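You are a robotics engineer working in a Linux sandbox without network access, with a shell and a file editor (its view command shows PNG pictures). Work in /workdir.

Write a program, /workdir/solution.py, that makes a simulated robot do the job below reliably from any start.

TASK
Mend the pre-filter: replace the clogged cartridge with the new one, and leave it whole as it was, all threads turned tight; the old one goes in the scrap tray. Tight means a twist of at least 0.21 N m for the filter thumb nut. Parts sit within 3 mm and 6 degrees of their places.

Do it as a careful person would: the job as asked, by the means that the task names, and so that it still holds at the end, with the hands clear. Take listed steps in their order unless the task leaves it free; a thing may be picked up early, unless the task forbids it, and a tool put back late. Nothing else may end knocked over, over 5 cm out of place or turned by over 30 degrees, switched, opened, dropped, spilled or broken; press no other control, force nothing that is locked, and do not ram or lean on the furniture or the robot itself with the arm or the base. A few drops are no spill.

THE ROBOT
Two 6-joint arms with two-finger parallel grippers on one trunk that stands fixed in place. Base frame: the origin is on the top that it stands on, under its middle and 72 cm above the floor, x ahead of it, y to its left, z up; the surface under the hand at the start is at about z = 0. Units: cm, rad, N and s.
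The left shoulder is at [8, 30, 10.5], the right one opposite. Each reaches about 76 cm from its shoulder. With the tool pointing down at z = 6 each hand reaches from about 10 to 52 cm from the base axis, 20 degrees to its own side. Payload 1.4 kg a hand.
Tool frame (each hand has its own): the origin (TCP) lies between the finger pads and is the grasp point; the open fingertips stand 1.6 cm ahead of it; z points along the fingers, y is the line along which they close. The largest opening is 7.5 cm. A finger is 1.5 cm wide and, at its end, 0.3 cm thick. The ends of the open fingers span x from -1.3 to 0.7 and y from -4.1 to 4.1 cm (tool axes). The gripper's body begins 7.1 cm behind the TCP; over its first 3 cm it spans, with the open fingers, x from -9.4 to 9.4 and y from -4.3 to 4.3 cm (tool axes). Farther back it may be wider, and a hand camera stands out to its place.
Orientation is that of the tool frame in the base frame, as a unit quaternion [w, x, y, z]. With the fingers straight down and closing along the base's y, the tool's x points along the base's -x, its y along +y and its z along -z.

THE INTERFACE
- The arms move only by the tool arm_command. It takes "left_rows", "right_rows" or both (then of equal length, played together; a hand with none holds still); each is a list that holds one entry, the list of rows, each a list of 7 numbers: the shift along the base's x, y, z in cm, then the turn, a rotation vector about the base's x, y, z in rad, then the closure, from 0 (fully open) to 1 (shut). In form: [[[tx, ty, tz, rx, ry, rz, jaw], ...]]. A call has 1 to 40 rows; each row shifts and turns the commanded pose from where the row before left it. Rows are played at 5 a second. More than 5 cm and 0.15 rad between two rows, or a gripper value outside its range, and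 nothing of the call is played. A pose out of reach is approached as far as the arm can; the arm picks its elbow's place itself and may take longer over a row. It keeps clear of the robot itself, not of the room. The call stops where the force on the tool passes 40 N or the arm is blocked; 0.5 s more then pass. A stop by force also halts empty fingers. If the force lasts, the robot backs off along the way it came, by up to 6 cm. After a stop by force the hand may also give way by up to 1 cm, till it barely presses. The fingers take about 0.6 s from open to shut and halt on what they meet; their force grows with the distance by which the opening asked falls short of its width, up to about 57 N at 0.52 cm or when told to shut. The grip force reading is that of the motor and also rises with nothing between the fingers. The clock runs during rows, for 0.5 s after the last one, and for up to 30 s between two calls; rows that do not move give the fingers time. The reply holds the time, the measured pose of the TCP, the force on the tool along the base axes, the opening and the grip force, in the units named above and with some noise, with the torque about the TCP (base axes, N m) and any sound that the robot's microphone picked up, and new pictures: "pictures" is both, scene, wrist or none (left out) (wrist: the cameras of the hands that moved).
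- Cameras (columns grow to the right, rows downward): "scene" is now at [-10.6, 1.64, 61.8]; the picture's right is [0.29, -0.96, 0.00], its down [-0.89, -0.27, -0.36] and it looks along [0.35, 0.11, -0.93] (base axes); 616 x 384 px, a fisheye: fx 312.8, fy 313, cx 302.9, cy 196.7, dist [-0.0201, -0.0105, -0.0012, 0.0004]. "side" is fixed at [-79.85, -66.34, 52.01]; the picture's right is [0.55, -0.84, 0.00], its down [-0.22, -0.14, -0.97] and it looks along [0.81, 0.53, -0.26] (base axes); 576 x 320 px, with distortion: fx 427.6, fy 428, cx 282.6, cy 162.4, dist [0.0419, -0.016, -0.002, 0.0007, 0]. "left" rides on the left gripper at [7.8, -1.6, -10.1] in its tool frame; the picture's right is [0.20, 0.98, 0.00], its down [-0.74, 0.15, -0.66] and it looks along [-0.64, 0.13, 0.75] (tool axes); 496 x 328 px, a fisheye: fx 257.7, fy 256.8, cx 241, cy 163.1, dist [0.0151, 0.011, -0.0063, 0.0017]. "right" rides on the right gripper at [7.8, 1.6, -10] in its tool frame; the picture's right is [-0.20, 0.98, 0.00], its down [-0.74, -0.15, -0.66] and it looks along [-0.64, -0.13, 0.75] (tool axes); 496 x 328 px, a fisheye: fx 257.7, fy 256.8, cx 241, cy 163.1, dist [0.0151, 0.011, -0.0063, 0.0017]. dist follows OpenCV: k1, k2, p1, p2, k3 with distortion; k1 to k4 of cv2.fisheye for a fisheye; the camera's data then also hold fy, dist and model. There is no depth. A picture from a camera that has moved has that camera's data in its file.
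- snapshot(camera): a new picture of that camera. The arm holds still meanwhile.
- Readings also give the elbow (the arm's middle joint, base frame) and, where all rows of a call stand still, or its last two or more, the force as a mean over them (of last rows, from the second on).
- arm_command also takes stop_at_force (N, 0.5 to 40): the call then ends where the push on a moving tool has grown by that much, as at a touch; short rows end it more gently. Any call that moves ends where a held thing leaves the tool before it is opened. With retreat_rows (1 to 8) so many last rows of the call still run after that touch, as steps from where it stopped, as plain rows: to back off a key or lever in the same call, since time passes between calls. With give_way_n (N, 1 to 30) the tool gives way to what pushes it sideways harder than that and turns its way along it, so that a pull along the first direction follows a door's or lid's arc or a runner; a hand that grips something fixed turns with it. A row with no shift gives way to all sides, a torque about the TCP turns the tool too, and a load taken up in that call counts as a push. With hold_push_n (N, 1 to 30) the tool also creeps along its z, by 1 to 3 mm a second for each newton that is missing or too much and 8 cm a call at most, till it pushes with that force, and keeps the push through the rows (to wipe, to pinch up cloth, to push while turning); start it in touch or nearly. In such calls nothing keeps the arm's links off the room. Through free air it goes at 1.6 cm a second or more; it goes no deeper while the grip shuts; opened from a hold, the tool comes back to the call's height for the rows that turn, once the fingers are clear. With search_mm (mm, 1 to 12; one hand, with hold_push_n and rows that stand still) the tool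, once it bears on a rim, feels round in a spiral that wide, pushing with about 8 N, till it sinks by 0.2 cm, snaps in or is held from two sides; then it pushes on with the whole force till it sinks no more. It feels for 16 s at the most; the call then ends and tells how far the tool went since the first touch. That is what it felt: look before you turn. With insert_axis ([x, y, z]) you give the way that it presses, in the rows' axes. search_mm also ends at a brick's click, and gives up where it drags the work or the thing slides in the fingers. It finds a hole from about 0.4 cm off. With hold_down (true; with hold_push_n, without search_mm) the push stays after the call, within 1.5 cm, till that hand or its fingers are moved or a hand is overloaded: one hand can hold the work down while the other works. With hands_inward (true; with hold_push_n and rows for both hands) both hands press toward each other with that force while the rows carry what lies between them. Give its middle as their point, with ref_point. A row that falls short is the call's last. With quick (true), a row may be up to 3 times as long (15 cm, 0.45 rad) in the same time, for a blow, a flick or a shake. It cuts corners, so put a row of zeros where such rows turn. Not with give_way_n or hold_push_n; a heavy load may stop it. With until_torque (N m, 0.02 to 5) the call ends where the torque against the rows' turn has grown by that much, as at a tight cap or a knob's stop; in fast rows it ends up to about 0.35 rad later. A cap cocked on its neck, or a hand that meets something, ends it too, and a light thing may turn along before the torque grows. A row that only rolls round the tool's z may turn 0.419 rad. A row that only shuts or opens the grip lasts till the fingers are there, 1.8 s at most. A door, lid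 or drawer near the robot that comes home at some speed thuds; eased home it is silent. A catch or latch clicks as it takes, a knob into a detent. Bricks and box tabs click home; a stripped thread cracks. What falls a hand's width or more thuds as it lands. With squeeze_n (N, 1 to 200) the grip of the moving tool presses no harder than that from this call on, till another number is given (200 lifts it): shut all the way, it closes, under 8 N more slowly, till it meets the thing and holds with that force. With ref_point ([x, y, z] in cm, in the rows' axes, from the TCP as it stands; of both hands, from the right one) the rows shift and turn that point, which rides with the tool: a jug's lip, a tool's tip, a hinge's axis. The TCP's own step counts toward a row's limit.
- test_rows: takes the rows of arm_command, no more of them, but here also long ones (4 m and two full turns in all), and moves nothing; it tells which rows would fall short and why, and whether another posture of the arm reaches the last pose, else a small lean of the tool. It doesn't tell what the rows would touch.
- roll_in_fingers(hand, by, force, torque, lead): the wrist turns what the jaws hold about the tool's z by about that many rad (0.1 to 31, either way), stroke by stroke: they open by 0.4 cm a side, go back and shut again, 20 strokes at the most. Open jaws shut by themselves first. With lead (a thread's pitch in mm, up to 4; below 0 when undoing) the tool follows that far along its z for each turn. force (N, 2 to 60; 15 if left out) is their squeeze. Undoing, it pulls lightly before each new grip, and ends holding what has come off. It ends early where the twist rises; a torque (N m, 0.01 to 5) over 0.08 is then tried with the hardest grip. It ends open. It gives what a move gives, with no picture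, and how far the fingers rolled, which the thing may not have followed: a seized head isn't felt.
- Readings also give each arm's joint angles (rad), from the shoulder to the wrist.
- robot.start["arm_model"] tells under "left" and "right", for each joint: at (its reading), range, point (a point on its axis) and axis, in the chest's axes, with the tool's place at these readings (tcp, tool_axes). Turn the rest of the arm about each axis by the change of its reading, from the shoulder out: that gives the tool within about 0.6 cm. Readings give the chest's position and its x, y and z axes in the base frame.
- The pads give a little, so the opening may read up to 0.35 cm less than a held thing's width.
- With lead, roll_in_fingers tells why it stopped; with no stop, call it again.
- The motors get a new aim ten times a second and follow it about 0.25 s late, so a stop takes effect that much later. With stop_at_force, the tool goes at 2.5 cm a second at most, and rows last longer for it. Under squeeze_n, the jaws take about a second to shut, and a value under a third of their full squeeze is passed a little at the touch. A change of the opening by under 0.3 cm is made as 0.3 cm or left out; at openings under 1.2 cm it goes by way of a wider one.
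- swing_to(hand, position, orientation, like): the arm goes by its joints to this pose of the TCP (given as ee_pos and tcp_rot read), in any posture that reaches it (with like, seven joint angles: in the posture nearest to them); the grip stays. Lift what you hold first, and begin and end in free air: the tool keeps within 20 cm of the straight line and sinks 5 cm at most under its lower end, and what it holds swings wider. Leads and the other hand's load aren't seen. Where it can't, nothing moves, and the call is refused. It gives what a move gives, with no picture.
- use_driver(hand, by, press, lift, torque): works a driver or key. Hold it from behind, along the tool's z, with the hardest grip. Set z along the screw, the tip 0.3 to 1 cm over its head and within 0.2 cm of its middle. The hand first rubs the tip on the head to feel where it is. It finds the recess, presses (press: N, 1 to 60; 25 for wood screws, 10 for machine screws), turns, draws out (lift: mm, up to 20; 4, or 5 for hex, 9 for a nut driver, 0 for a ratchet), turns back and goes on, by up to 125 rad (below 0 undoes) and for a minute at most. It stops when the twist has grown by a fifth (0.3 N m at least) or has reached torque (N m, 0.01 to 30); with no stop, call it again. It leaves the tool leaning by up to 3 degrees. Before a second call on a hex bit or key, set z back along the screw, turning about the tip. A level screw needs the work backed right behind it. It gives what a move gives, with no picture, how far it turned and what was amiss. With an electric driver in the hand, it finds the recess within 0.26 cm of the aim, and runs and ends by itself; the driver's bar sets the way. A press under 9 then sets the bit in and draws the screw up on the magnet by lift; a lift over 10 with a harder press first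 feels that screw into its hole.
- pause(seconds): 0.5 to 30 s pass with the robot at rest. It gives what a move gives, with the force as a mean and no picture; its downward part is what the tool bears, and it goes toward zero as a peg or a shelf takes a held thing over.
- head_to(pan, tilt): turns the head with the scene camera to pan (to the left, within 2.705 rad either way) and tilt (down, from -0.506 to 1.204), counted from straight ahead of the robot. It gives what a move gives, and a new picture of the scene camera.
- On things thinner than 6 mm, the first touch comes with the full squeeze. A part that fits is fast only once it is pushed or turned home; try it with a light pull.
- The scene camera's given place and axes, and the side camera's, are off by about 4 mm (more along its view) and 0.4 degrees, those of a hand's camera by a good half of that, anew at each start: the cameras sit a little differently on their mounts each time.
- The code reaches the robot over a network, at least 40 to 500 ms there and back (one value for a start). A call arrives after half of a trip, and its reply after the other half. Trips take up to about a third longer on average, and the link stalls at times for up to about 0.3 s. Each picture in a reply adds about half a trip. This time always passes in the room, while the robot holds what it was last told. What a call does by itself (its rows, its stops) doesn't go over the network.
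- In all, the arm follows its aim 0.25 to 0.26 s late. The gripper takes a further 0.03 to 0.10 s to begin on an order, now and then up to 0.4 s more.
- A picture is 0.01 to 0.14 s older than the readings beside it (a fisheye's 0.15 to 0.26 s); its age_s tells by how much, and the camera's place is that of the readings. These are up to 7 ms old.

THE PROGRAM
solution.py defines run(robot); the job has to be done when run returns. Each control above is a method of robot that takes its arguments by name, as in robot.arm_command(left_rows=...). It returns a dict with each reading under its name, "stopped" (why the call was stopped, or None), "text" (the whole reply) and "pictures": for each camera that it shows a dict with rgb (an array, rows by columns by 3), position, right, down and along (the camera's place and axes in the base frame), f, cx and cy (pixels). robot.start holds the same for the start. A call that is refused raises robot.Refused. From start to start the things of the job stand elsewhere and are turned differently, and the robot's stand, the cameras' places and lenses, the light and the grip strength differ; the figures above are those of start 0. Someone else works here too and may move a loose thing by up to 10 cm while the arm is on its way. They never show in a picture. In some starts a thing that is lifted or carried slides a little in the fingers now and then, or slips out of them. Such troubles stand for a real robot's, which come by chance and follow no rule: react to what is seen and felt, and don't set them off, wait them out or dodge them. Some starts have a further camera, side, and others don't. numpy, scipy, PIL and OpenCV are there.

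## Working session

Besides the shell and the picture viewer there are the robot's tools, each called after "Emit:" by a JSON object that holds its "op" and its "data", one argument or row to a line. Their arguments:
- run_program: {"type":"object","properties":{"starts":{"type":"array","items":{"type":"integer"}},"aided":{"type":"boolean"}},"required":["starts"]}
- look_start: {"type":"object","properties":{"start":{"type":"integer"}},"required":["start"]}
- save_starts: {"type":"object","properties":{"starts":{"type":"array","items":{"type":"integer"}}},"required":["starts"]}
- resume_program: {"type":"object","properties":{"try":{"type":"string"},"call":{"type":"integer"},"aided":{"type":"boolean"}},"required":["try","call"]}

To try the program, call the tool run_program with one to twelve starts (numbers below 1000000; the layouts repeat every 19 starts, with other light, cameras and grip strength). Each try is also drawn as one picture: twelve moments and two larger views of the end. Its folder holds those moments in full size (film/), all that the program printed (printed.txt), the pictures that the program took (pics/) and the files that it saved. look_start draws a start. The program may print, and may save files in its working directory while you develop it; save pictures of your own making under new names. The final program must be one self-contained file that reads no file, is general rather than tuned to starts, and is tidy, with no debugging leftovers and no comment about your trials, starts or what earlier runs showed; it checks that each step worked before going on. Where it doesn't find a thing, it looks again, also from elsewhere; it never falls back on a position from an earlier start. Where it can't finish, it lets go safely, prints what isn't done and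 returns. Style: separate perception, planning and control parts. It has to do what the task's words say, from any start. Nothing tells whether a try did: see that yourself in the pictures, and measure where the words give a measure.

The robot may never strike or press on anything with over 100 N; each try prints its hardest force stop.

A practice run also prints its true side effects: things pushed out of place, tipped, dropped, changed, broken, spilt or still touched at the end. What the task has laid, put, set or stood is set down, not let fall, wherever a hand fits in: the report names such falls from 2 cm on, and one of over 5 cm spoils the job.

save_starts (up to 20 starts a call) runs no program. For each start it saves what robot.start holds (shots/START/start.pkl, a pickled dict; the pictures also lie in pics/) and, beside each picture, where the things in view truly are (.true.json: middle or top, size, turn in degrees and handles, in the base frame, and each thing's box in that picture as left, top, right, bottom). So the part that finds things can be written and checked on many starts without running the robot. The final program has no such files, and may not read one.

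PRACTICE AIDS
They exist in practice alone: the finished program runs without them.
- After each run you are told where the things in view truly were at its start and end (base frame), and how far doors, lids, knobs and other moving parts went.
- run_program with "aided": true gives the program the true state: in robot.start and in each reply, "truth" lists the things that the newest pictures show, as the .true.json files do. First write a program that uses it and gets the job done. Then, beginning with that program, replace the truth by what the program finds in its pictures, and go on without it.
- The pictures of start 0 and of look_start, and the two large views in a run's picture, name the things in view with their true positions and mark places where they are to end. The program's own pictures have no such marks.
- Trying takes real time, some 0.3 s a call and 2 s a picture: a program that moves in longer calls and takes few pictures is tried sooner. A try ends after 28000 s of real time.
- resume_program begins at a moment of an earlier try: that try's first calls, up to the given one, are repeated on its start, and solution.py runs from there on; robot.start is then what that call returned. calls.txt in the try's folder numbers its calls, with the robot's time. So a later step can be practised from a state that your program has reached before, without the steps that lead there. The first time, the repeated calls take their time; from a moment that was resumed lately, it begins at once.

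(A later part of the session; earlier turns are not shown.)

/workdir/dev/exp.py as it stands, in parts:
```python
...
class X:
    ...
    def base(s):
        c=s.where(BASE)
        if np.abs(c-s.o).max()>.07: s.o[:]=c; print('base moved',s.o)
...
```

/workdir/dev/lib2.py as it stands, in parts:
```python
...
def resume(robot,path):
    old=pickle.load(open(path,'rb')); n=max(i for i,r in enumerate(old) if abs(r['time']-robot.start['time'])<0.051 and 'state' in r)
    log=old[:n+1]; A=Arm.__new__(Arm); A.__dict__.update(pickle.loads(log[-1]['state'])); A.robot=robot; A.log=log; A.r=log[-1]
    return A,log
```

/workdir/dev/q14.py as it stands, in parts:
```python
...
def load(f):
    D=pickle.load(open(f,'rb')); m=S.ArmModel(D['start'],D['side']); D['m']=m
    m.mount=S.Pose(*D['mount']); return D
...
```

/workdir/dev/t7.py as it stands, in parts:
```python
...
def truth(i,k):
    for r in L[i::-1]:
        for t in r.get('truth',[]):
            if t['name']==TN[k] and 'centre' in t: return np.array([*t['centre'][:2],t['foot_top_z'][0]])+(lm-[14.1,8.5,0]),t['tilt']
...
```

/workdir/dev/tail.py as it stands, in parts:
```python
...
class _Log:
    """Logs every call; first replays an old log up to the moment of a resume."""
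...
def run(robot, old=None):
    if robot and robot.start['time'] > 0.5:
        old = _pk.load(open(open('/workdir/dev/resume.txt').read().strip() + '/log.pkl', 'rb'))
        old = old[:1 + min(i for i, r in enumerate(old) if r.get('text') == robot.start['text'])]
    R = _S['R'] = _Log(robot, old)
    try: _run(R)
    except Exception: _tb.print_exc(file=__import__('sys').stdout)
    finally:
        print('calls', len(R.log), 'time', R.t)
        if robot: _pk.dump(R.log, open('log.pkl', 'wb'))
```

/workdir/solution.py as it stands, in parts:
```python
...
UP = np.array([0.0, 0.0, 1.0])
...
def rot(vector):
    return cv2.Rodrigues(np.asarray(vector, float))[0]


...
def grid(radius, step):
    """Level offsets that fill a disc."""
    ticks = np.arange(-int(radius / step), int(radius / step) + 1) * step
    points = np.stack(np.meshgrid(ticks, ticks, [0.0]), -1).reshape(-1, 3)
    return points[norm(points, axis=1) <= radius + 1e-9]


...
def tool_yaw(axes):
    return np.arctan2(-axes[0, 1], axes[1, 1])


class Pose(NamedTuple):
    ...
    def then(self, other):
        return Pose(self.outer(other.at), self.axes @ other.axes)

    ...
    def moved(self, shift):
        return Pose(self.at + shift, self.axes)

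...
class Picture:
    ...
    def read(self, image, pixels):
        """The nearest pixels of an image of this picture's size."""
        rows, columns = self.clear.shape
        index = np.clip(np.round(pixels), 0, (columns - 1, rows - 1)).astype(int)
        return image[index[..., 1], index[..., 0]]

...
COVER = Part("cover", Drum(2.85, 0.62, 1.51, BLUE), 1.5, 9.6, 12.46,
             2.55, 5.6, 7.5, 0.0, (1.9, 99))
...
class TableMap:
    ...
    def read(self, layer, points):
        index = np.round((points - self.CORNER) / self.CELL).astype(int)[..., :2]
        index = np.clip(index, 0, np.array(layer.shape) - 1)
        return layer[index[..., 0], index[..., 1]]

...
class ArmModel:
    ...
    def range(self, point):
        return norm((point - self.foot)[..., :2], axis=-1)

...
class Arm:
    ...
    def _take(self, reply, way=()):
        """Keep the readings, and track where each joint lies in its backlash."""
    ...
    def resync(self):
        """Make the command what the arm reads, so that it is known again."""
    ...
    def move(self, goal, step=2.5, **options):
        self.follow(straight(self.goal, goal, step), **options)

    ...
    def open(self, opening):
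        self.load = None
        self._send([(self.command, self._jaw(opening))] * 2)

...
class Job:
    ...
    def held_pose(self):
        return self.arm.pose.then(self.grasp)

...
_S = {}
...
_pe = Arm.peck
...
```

View /workdir/tmp/m.png

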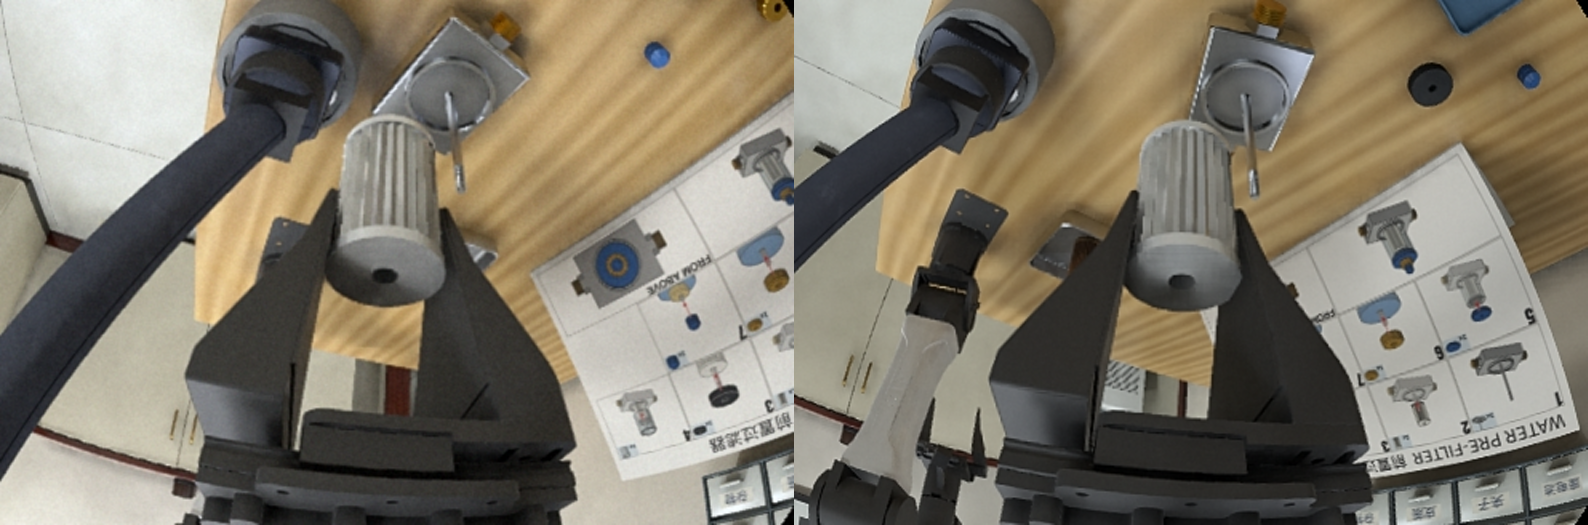

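```bash
cd /workdir/dev; grep -n '^ *34[4-8]\b' ../runs/018_start43/calls.txt | cut -c1-150; grep '#346' ../runs/018_start43/printed.txt | cut -c1-100; echo /workdir/runs/018_start43 > resume.txt
cat > exp1.py <<'E'

_old_slide = Job.slide_down
def _exp(j):
    if j.held is not COVER: return _old_slide(j)
    arm, line = j.arm, j.arm.goal
    Y = rot(tool_yaw(line.axes) * UP)
    def where(): return ((j.held_pose.at - j.base.at) @ Y)[:2] * 10
    def at(h, x, y): return line.moved(Y @ (x, y, 0) + (h - line.then(j.grasp).at[2]) * UP)
    def tr():
        t = _S['R'].truth.get('filter cover'); return t and (t['centre'], t['tilt'])
    print('>> line', ((line.then(j.grasp).at - j.base.at) @ Y)[:2] * 10)
    arm.move(at(11.1, 0, 0), step=0.3, free=False)
    ends = []
    for x, y in ((.4, 0), (-.4, 0), (0, 0), (0, .4), (0, -.4), (0, 0)) * 2:
        arm.move(at(11.1, x, y), step=0.2, free=False); ends.append(where())
        print('>> side', x, y, where(), round(j.held_pose.at[2], 2), arm.reply[arm.side + '_contact_force'], tr())
    rng = np.random.default_rng(0)
    pts = grid(0.21, 0.06)[:, :2]; rng.shuffle(pts)
    for x, y in pts:
        _pe(arm, at(10.9, x, y), 0.75)
        print('>> peck %.0f %.0f' % (x * 100, y * 100), where(), round(j.held_pose.at[2], 2), arm.reply[arm.side + '_contact_force'], tr())
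    raise SystemExit
Job.slide_down = _exp
_run0 = run
def run(robot):
    try: _run0(robot)
    except SystemExit: pass
E
cat data/sol_018.py exp1.py > ../solution.py
```

```text
344:344 615.0 s arm_command
345:345 618.4 s arm_command
346:346 621.6 s arm_command
347:347 622.9 s arm_command
348:348 624.1 s arm_command
      #346 peck level -7.2 off [-1.15  0.46] drift [0.26 0.15] F [1.7, -3.7, 1.0] w 5.68
```

Emit:
{"op": "resume_program", "data": {
  "try": "018_start43",
  "call": 346,
  "aided": true
}}

```text
start 43: the program crashed; ended at 622 s after 0 calls; force stops 0; side effects: filter cover is still touched; picture: runs/019_start43/film.png
truly, at the start (base frame, cm): water filter base middle [11.4, 2.6, 6.6], turned -101.0 degrees; new cartridge middle [18.2, 23.5, 3.5], turned -88.0 degrees; cartridge seal middle [11.4, 2.6, 9.6], turned -101.0 degrees; filter barrel middle [11.4, 2.6, 6.6], turned -101.0 degrees; filter cover middle [11.4, 2.6, 10.3], turned -101.0 degrees; filter thumb nut middle [11.4, 2.6, 11.7], turned -101.0 degrees; rod cap middle [11.4, 2.6, 13.3], turned -101.0 degrees; clogged cartridge middle [11.4, 2.6, 6.0], turned -101.0 degrees; scrap tray top [20.9, -18.6, 0.4], turned -89.0 degrees; scrap tray middle [20.9, -18.6, 1.3], turned -89.0 degrees; blue cartridge tray middle [18.2, 23.5, 1.1], turned -88.0 degrees; water filter leaflet middle [47.1, 3.0, 13.3], turned -99.0 degrees; flat batteries drawer middle [67.7, 18.8, 30.4], slid to 0.0 (shut 0.0, open 9.0); spare pegs drawer middle [67.7, 9.6, 30.4], slid to 0.0 (shut 0.0, open 9.0); coat buttons drawer middle [67.7, 18.8, 37.0], slid to 0.0 (shut 0.0, open 9.0); odds and ends drawer middle [67.7, -8.8, 30.4], slid to 0.0 (shut 0.0, open 9.0)
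truly, at the end (base frame, cm): water filter base middle [11.4, 2.6, 6.6], turned -101.0 degrees; new cartridge middle [11.4, 2.6, 6.0], turned 154.0 degrees; cartridge seal middle [11.4, 2.6, 9.6], turned -100.0 degrees; filter barrel middle [11.3, 2.6, 6.6], turned -102.0 degrees; filter cover middle [11.4, 2.5, 12.5], turned -101.0 degrees; filter thumb nut middle [30.2, 24.1, 0.6], turned -35.0 degrees; rod cap middle [24.6, 13.5, 0.9], turned -140.0 degrees; clogged cartridge middle [20.3, -17.4, 3.4], turned -95.0 degrees; scrap tray top [20.9, -18.6, 0.4], turned -89.0 degrees; blue cartridge tray middle [18.2, 23.5, 1.1], turned -88.0 degrees; scrap tray middle [20.9, -18.6, 1.3], turned -89.0 degrees; water filter leaflet middle [47.1, 3.0, 13.3], turned -99.0 degrees
truly, parts that move: flat batteries drawer slides from 0 (shut) to 90 (open) mm: 0 at the start, 0 to 0 on the way, 0 at the end; spare pegs drawer slides from 0 (shut) to 90 (open) mm: 0 at the start, 0 to 0 on the way, 0 at the end; coat buttons drawer slides from 0 (shut) to 90 (open) mm: 0 at the start, 0 to 0 on the way, 0 at the end; odds and ends drawer slides from 0 (shut) to 90 (open) mm: 0 at the start, 0 to 0 on the way, 0 at the end; spare batteries drawer slides from 0 (shut) to 90 (open) mm: 0 at the start, 0 to 0 on the way, 0 at the end; rubber bands drawer slides from 0 (shut) to 90 (open) mm: 0 at the start, 0 to 0 on the way, 0 at the end
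Traceback (most recent call last):
  File "solution.py", line 2049, in run
    try: _run0(robot)
         ~~~~~^^^^^^^
  File "solution.py", line 2017, in run
    old = old[:1 + min(i for i, r in enumerate(old) if r.get('text') == robot.start['text'])]
                   ~~~^^^^^^^^^^^^^^^^^^^^^^^^^^^^^^^^^^^^^^^^^^^^^^^^^^^^^^^^^^^^^^^^^^^^^^
ValueError: min() iterable argument is empty
```

```bash
cd /workdir/dev; python - <<'E'
for f in ('tail.py','data/sol_018.py'):
    s=open(f).read()
    a=s.index("        old = _pk.load(open(open('/workdir/dev/resume.txt')"); b=s.index("    R = _S['R'] = _Log(robot, old)")
    s=s[:a]+"""        path, n = open('/workdir/dev/resume.txt').read().split()
        old = _pk.load(open(f'/workdir/runs/{path}/log.pkl', 'rb'))[:int(n) + 1]
        print('>> resumed', old[-1].get('time'), robot.start['time'], old[-1].get('left_ee_pos'), robot.start['left_ee_pos'])
"""+s[b:]
    open(f,'w').write(s)
E
echo "018_start43 346" > resume.txt; cat data/sol_018.py exp1.py > ../solution.py
```

```text
(no output)
```

Emit:
{"op": "resume_program", "data": {
  "try": "018_start43",
  "call": 346,
  "aided": true
}}

```text
start 43: the program ran to its end; ended at 744 s after 50 calls; force stops 0; side effects: filter cover is still touched; picture: runs/020_start43/film.png
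truly, at the start (base frame, cm): water filter base middle [11.4, 2.6, 6.6], turned -101.0 degrees; new cartridge middle [18.2, 23.5, 3.5], turned -88.0 degrees; cartridge seal middle [11.4, 2.6, 9.6], turned -101.0 degrees; filter barrel middle [11.4, 2.6, 6.6], turned -101.0 degrees; filter cover middle [11.4, 2.6, 10.3], turned -101.0 degrees; filter thumb nut middle [11.4, 2.6, 11.7], turned -101.0 degrees; rod cap middle [11.4, 2.6, 13.3], turned -101.0 degrees; clogged cartridge middle [11.4, 2.6, 6.0], turned -101.0 degrees; scrap tray top [20.9, -18.6, 0.4], turned -89.0 degrees; scrap tray middle [20.9, -18.6, 1.3], turned -89.0 degrees; blue cartridge tray middle [18.2, 23.5, 1.1], turned -88.0 degrees; water filter leaflet middle [47.1, 3.0, 13.3], turned -99.0 degrees; flat batteries drawer middle [67.7, 18.8, 30.4], slid to 0.0 (shut 0.0, open 9.0); spare pegs drawer middle [67.7, 9.6, 30.4], slid to 0.0 (shut 0.0, open 9.0); coat buttons drawer middle [67.7, 18.8, 37.0], slid to 0.0 (shut 0.0, open 9.0); odds and ends drawer middle [67.7, -8.8, 30.4], slid to 0.0 (shut 0.0, open 9.0)
truly, at the end (base frame, cm): water filter base middle [11.4, 2.6, 6.6], turned -101.0 degrees; new cartridge middle [11.4, 2.6, 6.0], turned 154.0 degrees; cartridge seal middle [11.4, 2.6, 9.6], turned -100.0 degrees; filter barrel middle [11.3, 2.6, 6.6], turned -102.0 degrees; filter cover middle [11.4, 2.6, 11.1], turned -101.0 degrees; filter thumb nut middle [30.2, 24.1, 0.6], turned -35.0 degrees; rod cap middle [24.6, 13.5, 0.9], turned -140.0 degrees; clogged cartridge middle [20.3, -17.4, 3.4], turned -95.0 degrees; scrap tray top [20.9, -18.6, 0.4], turned -89.0 degrees; blue cartridge tray middle [18.2, 23.5, 1.1], turned -88.0 degrees; scrap tray middle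 [20.9, -18.6, 1.3], turned -89.0 degrees; water filter leaflet middle [47.1, 3.0, 13.3], turned -99.0 degrees
truly, parts that move: flat batteries drawer slides from 0 (shut) to 90 (open) mm: 0 at the start, 0 to 0 on the way, 0 at the end; spare pegs drawer slides from 0 (shut) to 90 (open) mm: 0 at the start, 0 to 0 on the way, 0 at the end; coat buttons drawer slides from 0 (shut) to 90 (open) mm: 0 at the start, 0 to 0 on the way, 0 at the end; odds and ends drawer slides from 0 (shut) to 90 (open) mm: 0 at the start, 0 to 0 on the way, 0 at the end
15] 10.43 [1.5, -2.4, 6.3] ([11.3, 2.5, 11.2], 0)
>> peck 6 -18 [-1.06 -0.38] 10.45 [1.5, -0.1, 4.9] ([11.3, 2.6, 11.2], 1)
>> peck -12 -12 [-1.97 -0.31] 10.45 [0.9, -0.2, 3.8] ([11.3, 2.6, 11.2], 1)
>> peck 0 18 [-1.47  1.31] 10.45 [0.5, -1.5, 4.8] ([11.5, 2.6, 11.3], 0)
>> peck -6 6 [-2.2   0.22] 10.46 [0.1, 0.6, 4.6] ([11.3, 2.6, 11.3], 0)
>> peck 0 -6 [-1.38  0.08] 10.48 [0.4, -0.8, 2.9] ([11.3, 2.6, 11.3], 0)
>> peck 6 18 [-1.37  1.48] 10.47 [2.0, -1.1, 7.3] ([11.5, 2.6, 11.3], 0)
>> peck 0 -18 [-1.1  -0.38] 10.46 [1.9, -1.8, 5.7] ([11.3, 2.6, 11.2], 1)
>> peck -6 -18 [-1.79 -0.3 ] 10.44 [0.5, 0.2, 3.8] ([11.3, 2.6, 11.2], 1)
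>> peck -18 6 [-2.48  0.96] 10.46 [-0.1, -1.6, 7.3] ([11.4, 2.7, 11.3], 0)
>> peck -6 12 [-1.81  1.03] 10.36 [1.8, -1.1, 2.2] ([11.4, 2.6, 11.1], 0)
>> peck 18 0 [-0.8   0.35] 10.46 [0.9, -1.8, 7.7] ([11.4, 2.5, 11.2], 0)
>> peck -6 -6 [-1.71 -0.29] 10.48 [1.2, -1.9, 5.2] ([11.3, 2.6, 11.2], 0)
>> peck 6 12 [-0.96  1.2 ] 10.48 [0.8, -1.6, 5.8] ([11.4, 2.6, 11.3], 0)
>> peck -12 -6 [-2.02 -0.07] 10.47 [1.0, -2.1, 7.7] ([11.3, 2.6, 11.2], 0)
>> peck 6 -12 [-1.03  0.02] 10.47 [1.5, -1.3, 7.0] ([11.3, 2.5, 11.2], 1)
>> peck 6 6 [-0.96  0.87] 10.46 [1.4, -2.3, 7.4] ([11.4, 2.5, 11.2], 0)
>> peck 6 0 [-0.86  0.18] 10.45 [0.2, -1.7, 6.3] ([11.4, 2.5, 11.2], 0)
>> peck -12 6 [-2.34  0.73] 10.29 [0.5, -0.7, 1.6] ([11.4, 2.7, 11.1], 0)
>> peck -18 -6 [-2.03 -0.06] 10.45 [-0.5, 0.0, 4.9] ([11.3, 2.6, 11.2], 0)
>> peck -12 0 [-2.07  0.39] 10.28 [0.4, -1.2, 1.6] ([11.3, 2.7, 11.1], 0)
>> peck 12 6 [-0.86  1.04] 10.47 [0.9, -1.0, 6.9] ([11.4, 2.5, 11.2], 0)
>> peck 6 -6 [-0.78  0.23] 10.47 [1.2, -1.6, 6.8] ([11.4, 2.5, 11.2], 1)
>> peck 18 6 [-0.87  0.66] 10.47 [2.6, -2.2, 5.8] ([11.4, 2.5, 11.2], 0)
>> peck 12 -6 [-0.9   0.17] 10.46 [1.6, -2.0, 5.6] ([11.3, 2.5, 11.2], 1)
>> peck 12 -12 [-1.03  0.03] 10.46 [1.1, -0.7, 5.8] ([11.3, 2.5, 11.2], 1)
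>> peck 0 -12 [-0.83  0.26] 10.46 [1.4, -2.1, 7.5] ([11.4, 2.5, 11.2], 1)
>> peck -6 0 [-2.14  0.33] 10.18 [0.7, -1.9, 2.1] ([11.4, 2.6, 11.0], 0)
>> peck 0 6 [-0.87  0.84] 10.4 [-0.3, -0.3, 1.1] ([11.4, 2.5, 11.2], 0)
>> peck 18 -6 [-0.8  0.4] 10.45 [1.1, -1.6, 6.5] ([11.4, 2.5, 11.2], 0)
>> peck -12 12 [-1.69  1.39] 10.46 [1.4, -1.6, 6.9] ([11.5, 2.6, 11.3], 0)
>> peck 12 12 [-0.8   0.96] 10.46 [1.8, -1.6, 7.4] ([11.4, 2.5, 11.2], 0)
>> peck -18 0 [-2.11  0.14] 10.46 [0.1, -1.3, 5.3] ([11.3, 2.6, 11.2], 1)
>> peck 0 12 [-1.04  0.84] 10.31 [2.0, -0.9, 1.8] ([11.4, 2.6, 11.1], 1)
calls 397 time 743.7
```

```bash
cd /workdir; grep '^>>' runs/020_start43/printed.txt | head -n 19
```

```text
>> resumed 621.6 621.6 [11.11, 2.56, 14.43] [11.11, 2.54, 14.44]
>> line [-1.38  0.35]
>> side 0.4 0 [-0.14  0.27] 11.1 [-0.2, 4.8, -1.7] ([11.4, 2.5, 11.9], 1)
>> side -0.4 0 [-2.43  0.26] 11.11 [1.8, -3.7, 2.3] ([11.3, 2.7, 11.9], 1)
>> side 0 0 [-0.85  0.32] 11.05 [-0.5, 4.4, -2.4] ([11.4, 2.5, 11.8], 1)
>> side 0 0.4 [-0.54  2.09] 11.06 [-3.2, 4.5, -3.6] ([11.5, 2.6, 11.9], 0)
>> side 0 -0.4 [-0.4  -0.35] 11.07 [1.6, 2.8, -2.2] ([11.3, 2.5, 11.9], 1)
>> side 0 0 [-0.49  1.  ] 11.07 [-2.3, 1.9, -1.6] ([11.4, 2.6, 11.9], 1)
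>> side 0.4 0 [-0.58  1.6 ] 11.11 [-1.5, 4.6, -2.7] ([11.4, 2.6, 11.9], 1)
>> side -0.4 0 [-2.43  1.62] 11.12 [-0.5, -3.8, 1.7] ([11.4, 2.7, 11.9], 1)
>> side 0 0 [-0.27  1.64] 11.05 [-1.2, 4.0, -2.2] ([11.4, 2.6, 11.8], 1)
>> side 0 0.4 [-0.47  2.11] 11.05 [-2.8, 4.0, -2.8] ([11.5, 2.6, 11.8], 0)
>> side 0 -0.4 [-0.27 -0.22] 11.08 [1.7, 3.2, -1.6] ([11.3, 2.5, 11.9], 1)
>> side 0 0 [-0.4   0.16] 11.07 [-1.1, 2.5, -1.6] ([11.4, 2.5, 11.9], 1)
>> peck -6 -12 [-1.58 -0.2 ] 10.46 [0.8, -2.3, 6.2] ([11.3, 2.6, 11.2], 0)
>> peck -6 18 [-1.5   1.38] 10.47 [1.2, -1.7, 7.0] ([11.5, 2.6, 11.3], 0)
>> peck 12 0 [-0.81  0.04] 10.44 [1.2, -1.4, 5.7] ([11.4, 2.5, 11.2], 0)
>> peck 0 0 [-1.07 -0.15] 10.43 [1.5, -2.4, 6.3] ([11.3, 2.5, 11.2], 0)
>> peck 6 -18 [-1.06 -0.38] 10.45 [1.5, -0.1, 4.9] ([11.3, 2.6, 11.2], 1)
```

```bash
cd /workdir/dev; cat > exp2.py <<'E'

_old_slide = Job.slide_down
def _exp(j):
    if j.held is not COVER: return _old_slide(j)
    arm, line = j.arm, j.arm.goal
    Y = rot(tool_yaw(line.axes) * UP)
    def where(): return ((j.held_pose.at - j.base.at) @ Y)[:2] * 10
    def at(h, x, y): return line.moved(Y @ (x, y, 0) + (h - line.then(j.grasp).at[2]) * UP)
    def tr():
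        t = _S['R'].truth.get('filter cover'); return t and t['tilt']
    def h(): return j.held_pose.at[2]
    rng = np.random.default_rng(1)
    def stick():
        for _ in range(4):
            a = rng.uniform(0, 6.3)
            _pe(arm, at(10.9, .17 * np.cos(a), .17 * np.sin(a)), 0.75)
            if h() > 10.4: return
    for trial in range(5):
        for press, amp, step in ((0.3, 0.3, 0.1), (0.5, 0.4, 0.1)):
            stick(); h0 = h(); out = []
            a0 = rng.uniform(0, 6.3)
            for k in range(12):
                a = a0 + k * (np.pi + 0.55)
                arm.move(at(h0 - press, amp * np.cos(a), amp * np.sin(a)), step=step, free=False)
                out.append(f'{h():.2f}({arm.push:.0f})')
                if h() < h0 - 0.13: break
            print('>> sweep', press, amp, len(out), ' '.join(out), 'tilt', tr())
    for trial in range(3):
        stick()
        r = _S['R'].arm_command(left_rows=[[[0, 0, 0, 0, 0, 0, 1.0]] * 3], hold_push_n=4, search_mm=3, insert_axis=[0, 0, -1])
        arm._take(r); print('>> search', round(h(), 2), 'tilt', tr(), r['time'], [l for l in r['text'].split('\n') if not l.startswith(('left_', 'right_', 'chest', 'head pan', 'time'))])
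        arm.resync()
    raise SystemExit
Job.slide_down = _exp
_run0 = run
def run(robot):
    try: _run0(robot)
    except SystemExit: pass
    print('.' * 2100)
E
sed -i "s/    print('.' \* 2100)//" exp2.py; cat data/sol_018.py exp2.py > ../solution.py
```

```text
(no output)
```

Emit:
{"op": "resume_program", "data": {
  "try": "018_start43",
  "call": 346,
  "aided": true
}}

```text
start 43: the program ran to its end; ended at 797 s after 53 calls; force stops 0; side effects: filter cover is still touched; picture: runs/021_start43/film.png
truly, at the start (base frame, cm): water filter base middle [11.4, 2.6, 6.6], turned -101.0 degrees; new cartridge middle [18.2, 23.5, 3.5], turned -88.0 degrees; cartridge seal middle [11.4, 2.6, 9.6], turned -101.0 degrees; filter barrel middle [11.4, 2.6, 6.6], turned -101.0 degrees; filter cover middle [11.4, 2.6, 10.3], turned -101.0 degrees; filter thumb nut middle [11.4, 2.6, 11.7], turned -101.0 degrees; rod cap middle [11.4, 2.6, 13.3], turned -101.0 degrees; clogged cartridge middle [11.4, 2.6, 6.0], turned -101.0 degrees; scrap tray top [20.9, -18.6, 0.4], turned -89.0 degrees; scrap tray middle [20.9, -18.6, 1.3], turned -89.0 degrees; blue cartridge tray middle [18.2, 23.5, 1.1], turned -88.0 degrees; water filter leaflet middle [47.1, 3.0, 13.3], turned -99.0 degrees; flat batteries drawer middle [67.7, 18.8, 30.4], slid to 0.0 (shut 0.0, open 9.0); spare pegs drawer middle [67.7, 9.6, 30.4], slid to 0.0 (shut 0.0, open 9.0); coat buttons drawer middle [67.7, 18.8, 37.0], slid to 0.0 (shut 0.0, open 9.0); odds and ends drawer middle [67.7, -8.8, 30.4], slid to 0.0 (shut 0.0, open 9.0)
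truly, at the end (base frame, cm): water filter base middle [11.4, 2.6, 6.6], turned -101.0 degrees; new cartridge middle [11.4, 2.6, 6.0], turned 154.0 degrees; cartridge seal middle [11.4, 2.6, 9.6], turned -100.0 degrees; filter barrel middle [11.3, 2.6, 6.6], turned -102.0 degrees; filter cover middle [11.4, 2.5, 11.3], turned -101.0 degrees; filter thumb nut middle [30.2, 24.1, 0.6], turned -35.0 degrees; rod cap middle [24.6, 13.5, 0.9], turned -140.0 degrees; clogged cartridge middle [20.3, -17.4, 3.4], turned -95.0 degrees; scrap tray top [20.9, -18.6, 0.4], turned -89.0 degrees; blue cartridge tray middle [18.2, 23.5, 1.1], turned -88.0 degrees; scrap tray middle [20.9, -18.6, 1.3], turned -89.0 degrees; water filter leaflet middle [47.1, 3.0, 13.3], turned -99.0 degrees
truly, parts that move: flat batteries drawer slides from 0 (shut) to 90 (open) mm: 0 at the start, 0 to 0 on the way, 0 at the end; spare pegs drawer slides from 0 (shut) to 90 (open) mm: 0 at the start, 0 to 0 on the way, 0 at the end; coat buttons drawer slides from 0 (shut) to 90 (open) mm: 0 at the start, 0 to 0 on the way, 0 at the end; odds and ends drawer slides from 0 (shut) to 90 (open) mm: 0 at the start, 0 to 0 on the way, 0 at the end
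.6 ]
   #331 t=589.5 settle [30.73 34.01  2.32] 0.12 -> None err [0.11 0.86 0.06]
   #332 t=591.4 shut 30.00 -> None w 5.68
   #333 t=593.7 pick cover ([11.48  2.28  9.6 ] 4.30) -> None [ 0.27 -0.01  2.34] w 5.68
      #336 fit r2.5 d [ 0.05 -0.06 -0.05] s0.83 n66
   #336 t=600.6 locate_filter  -> None [11.53  2.27  0.  ] true None
   #339 t=604.4 feel [11.54  2.25 16.26] 0.74 1.00 -> False moved [-1.7  -1.18 -7.67] F [1.4, -3.6, 1.3] w 5.68
      #340 peck level 6.4 off [-0.12 -0.22] drift [-0.03 -0.06] F [1.4, -3.5, 1.8] w 5.68
   #340 t=606.5 trim [11.54  2.25 15.52] -> None err [-0.07  0.02 -0.56] F 1.8 bias [-4.26 -2.96 -4.35  0.09 -5.66 -4.47]
      #341 peck level 0.1 off [0.92 3.3 ] drift [ 0.23 -0.05] F [1.3, -2.8, 5.8] w 5.68
      held fit d [-0.1   0.12  0.08] turn [-0.14 -0.11 -0.  ] s0.89 n100
   #343 t=612.1 measure_grasp 0.03 -> None [0.28 0.   2.34] w 5.68
      #344 peck level 0.2 off [ 0.54 -0.16] drift [ 0.16 -0.14] F [1.1, -3.2, 6.1] w 5.68
      #345 peck level 0.2 off [ 1.73 -0.05] drift [ 0.21 -0.14] F [1.7, -3.0, 5.9] w 5.68
      #346 peck level -7.2 off [-1.15  0.46] drift [0.26 0.15] F [1.7, -3.7, 1.0] w 5.68
>> sweep 0.3 0.3 1 10.20(-2) tilt 1
>> sweep 0.5 0.4 12 10.47(1) 10.50(4) 10.44(1) 10.49(4) 10.48(5) 10.45(1) 10.48(5) 10.44(1) 10.49(5) 10.46(1) 10.46(-0) 10.48(5) tilt 1
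>> sweep 0.3 0.3 1 10.33(1) tilt 1
>> sweep 0.5 0.4 1 10.17(-1) tilt 1
>> sweep 0.3 0.3 2 10.48(3) 10.16(-3) tilt 1
>> sweep 0.5 0.4 4 10.45(6) 10.45(4) 10.45(1) 10.17(3) tilt 1
>> sweep 0.3 0.3 1 10.19(2) tilt 0
>> sweep 0.5 0.4 6 10.46(5) 10.46(1) 10.49(4) 10.43(1) 10.46(4) 10.16(2) tilt 1
>> sweep 0.3 0.3 3 10.49(3) 10.37(-1) 10.18(1) tilt 1
>> sweep 0.5 0.4 1 10.17(3) tilt 0
      #392 t=755.6 arm_command  the left tool went since the first touch: [0.02, -0.14, -0.39]
>> search 10.06 tilt 2 755.6 ["left joints allow a turn about the tool's z of: [2.094, -2.094]", 'the left tool went since the first touch: [0.02, -0.14, -0.39]']
      #395 t=775.8 arm_command  the left tool went since the first touch: [-0.02, -0.01, 0.0]
>> search 10.44 tilt 1 775.8 ["left joints allow a turn about the tool's z of: [2.094, -2.094]", 'the left tool went since the first touch: [-0.02, -0.01, 0.0]']
      #398 t=795.6 arm_command  the left tool went since the first touch: [-0.01, -0.01, 0.0]
>> search 10.46 tilt 1 795.6 ["left joints allow a turn about the tool's z of: [2.094, -2.094]", 'the left tool went since the first touch: [-0.01, -0.01, 0.0]']
calls 400 time 796.5
```

```bash
cd /workdir; grep '^>> sweep' runs/021_start43/printed.txt
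```

```text
>> sweep 0.3 0.3 1 10.20(-2) tilt 1
>> sweep 0.5 0.4 12 10.47(1) 10.50(4) 10.44(1) 10.49(4) 10.48(5) 10.45(1) 10.48(5) 10.44(1) 10.49(5) 10.46(1) 10.46(-0) 10.48(5) tilt 1
>> sweep 0.3 0.3 1 10.33(1) tilt 1
>> sweep 0.5 0.4 1 10.17(-1) tilt 1
>> sweep 0.3 0.3 2 10.48(3) 10.16(-3) tilt 1
>> sweep 0.5 0.4 4 10.45(6) 10.45(4) 10.45(1) 10.17(3) tilt 1
>> sweep 0.3 0.3 1 10.19(2) tilt 0
>> sweep 0.5 0.4 6 10.46(5) 10.46(1) 10.49(4) 10.43(1) 10.46(4) 10.16(2) tilt 1
>> sweep 0.3 0.3 3 10.49(3) 10.37(-1) 10.18(1) tilt 1
>> sweep 0.5 0.4 1 10.17(3) tilt 0
```

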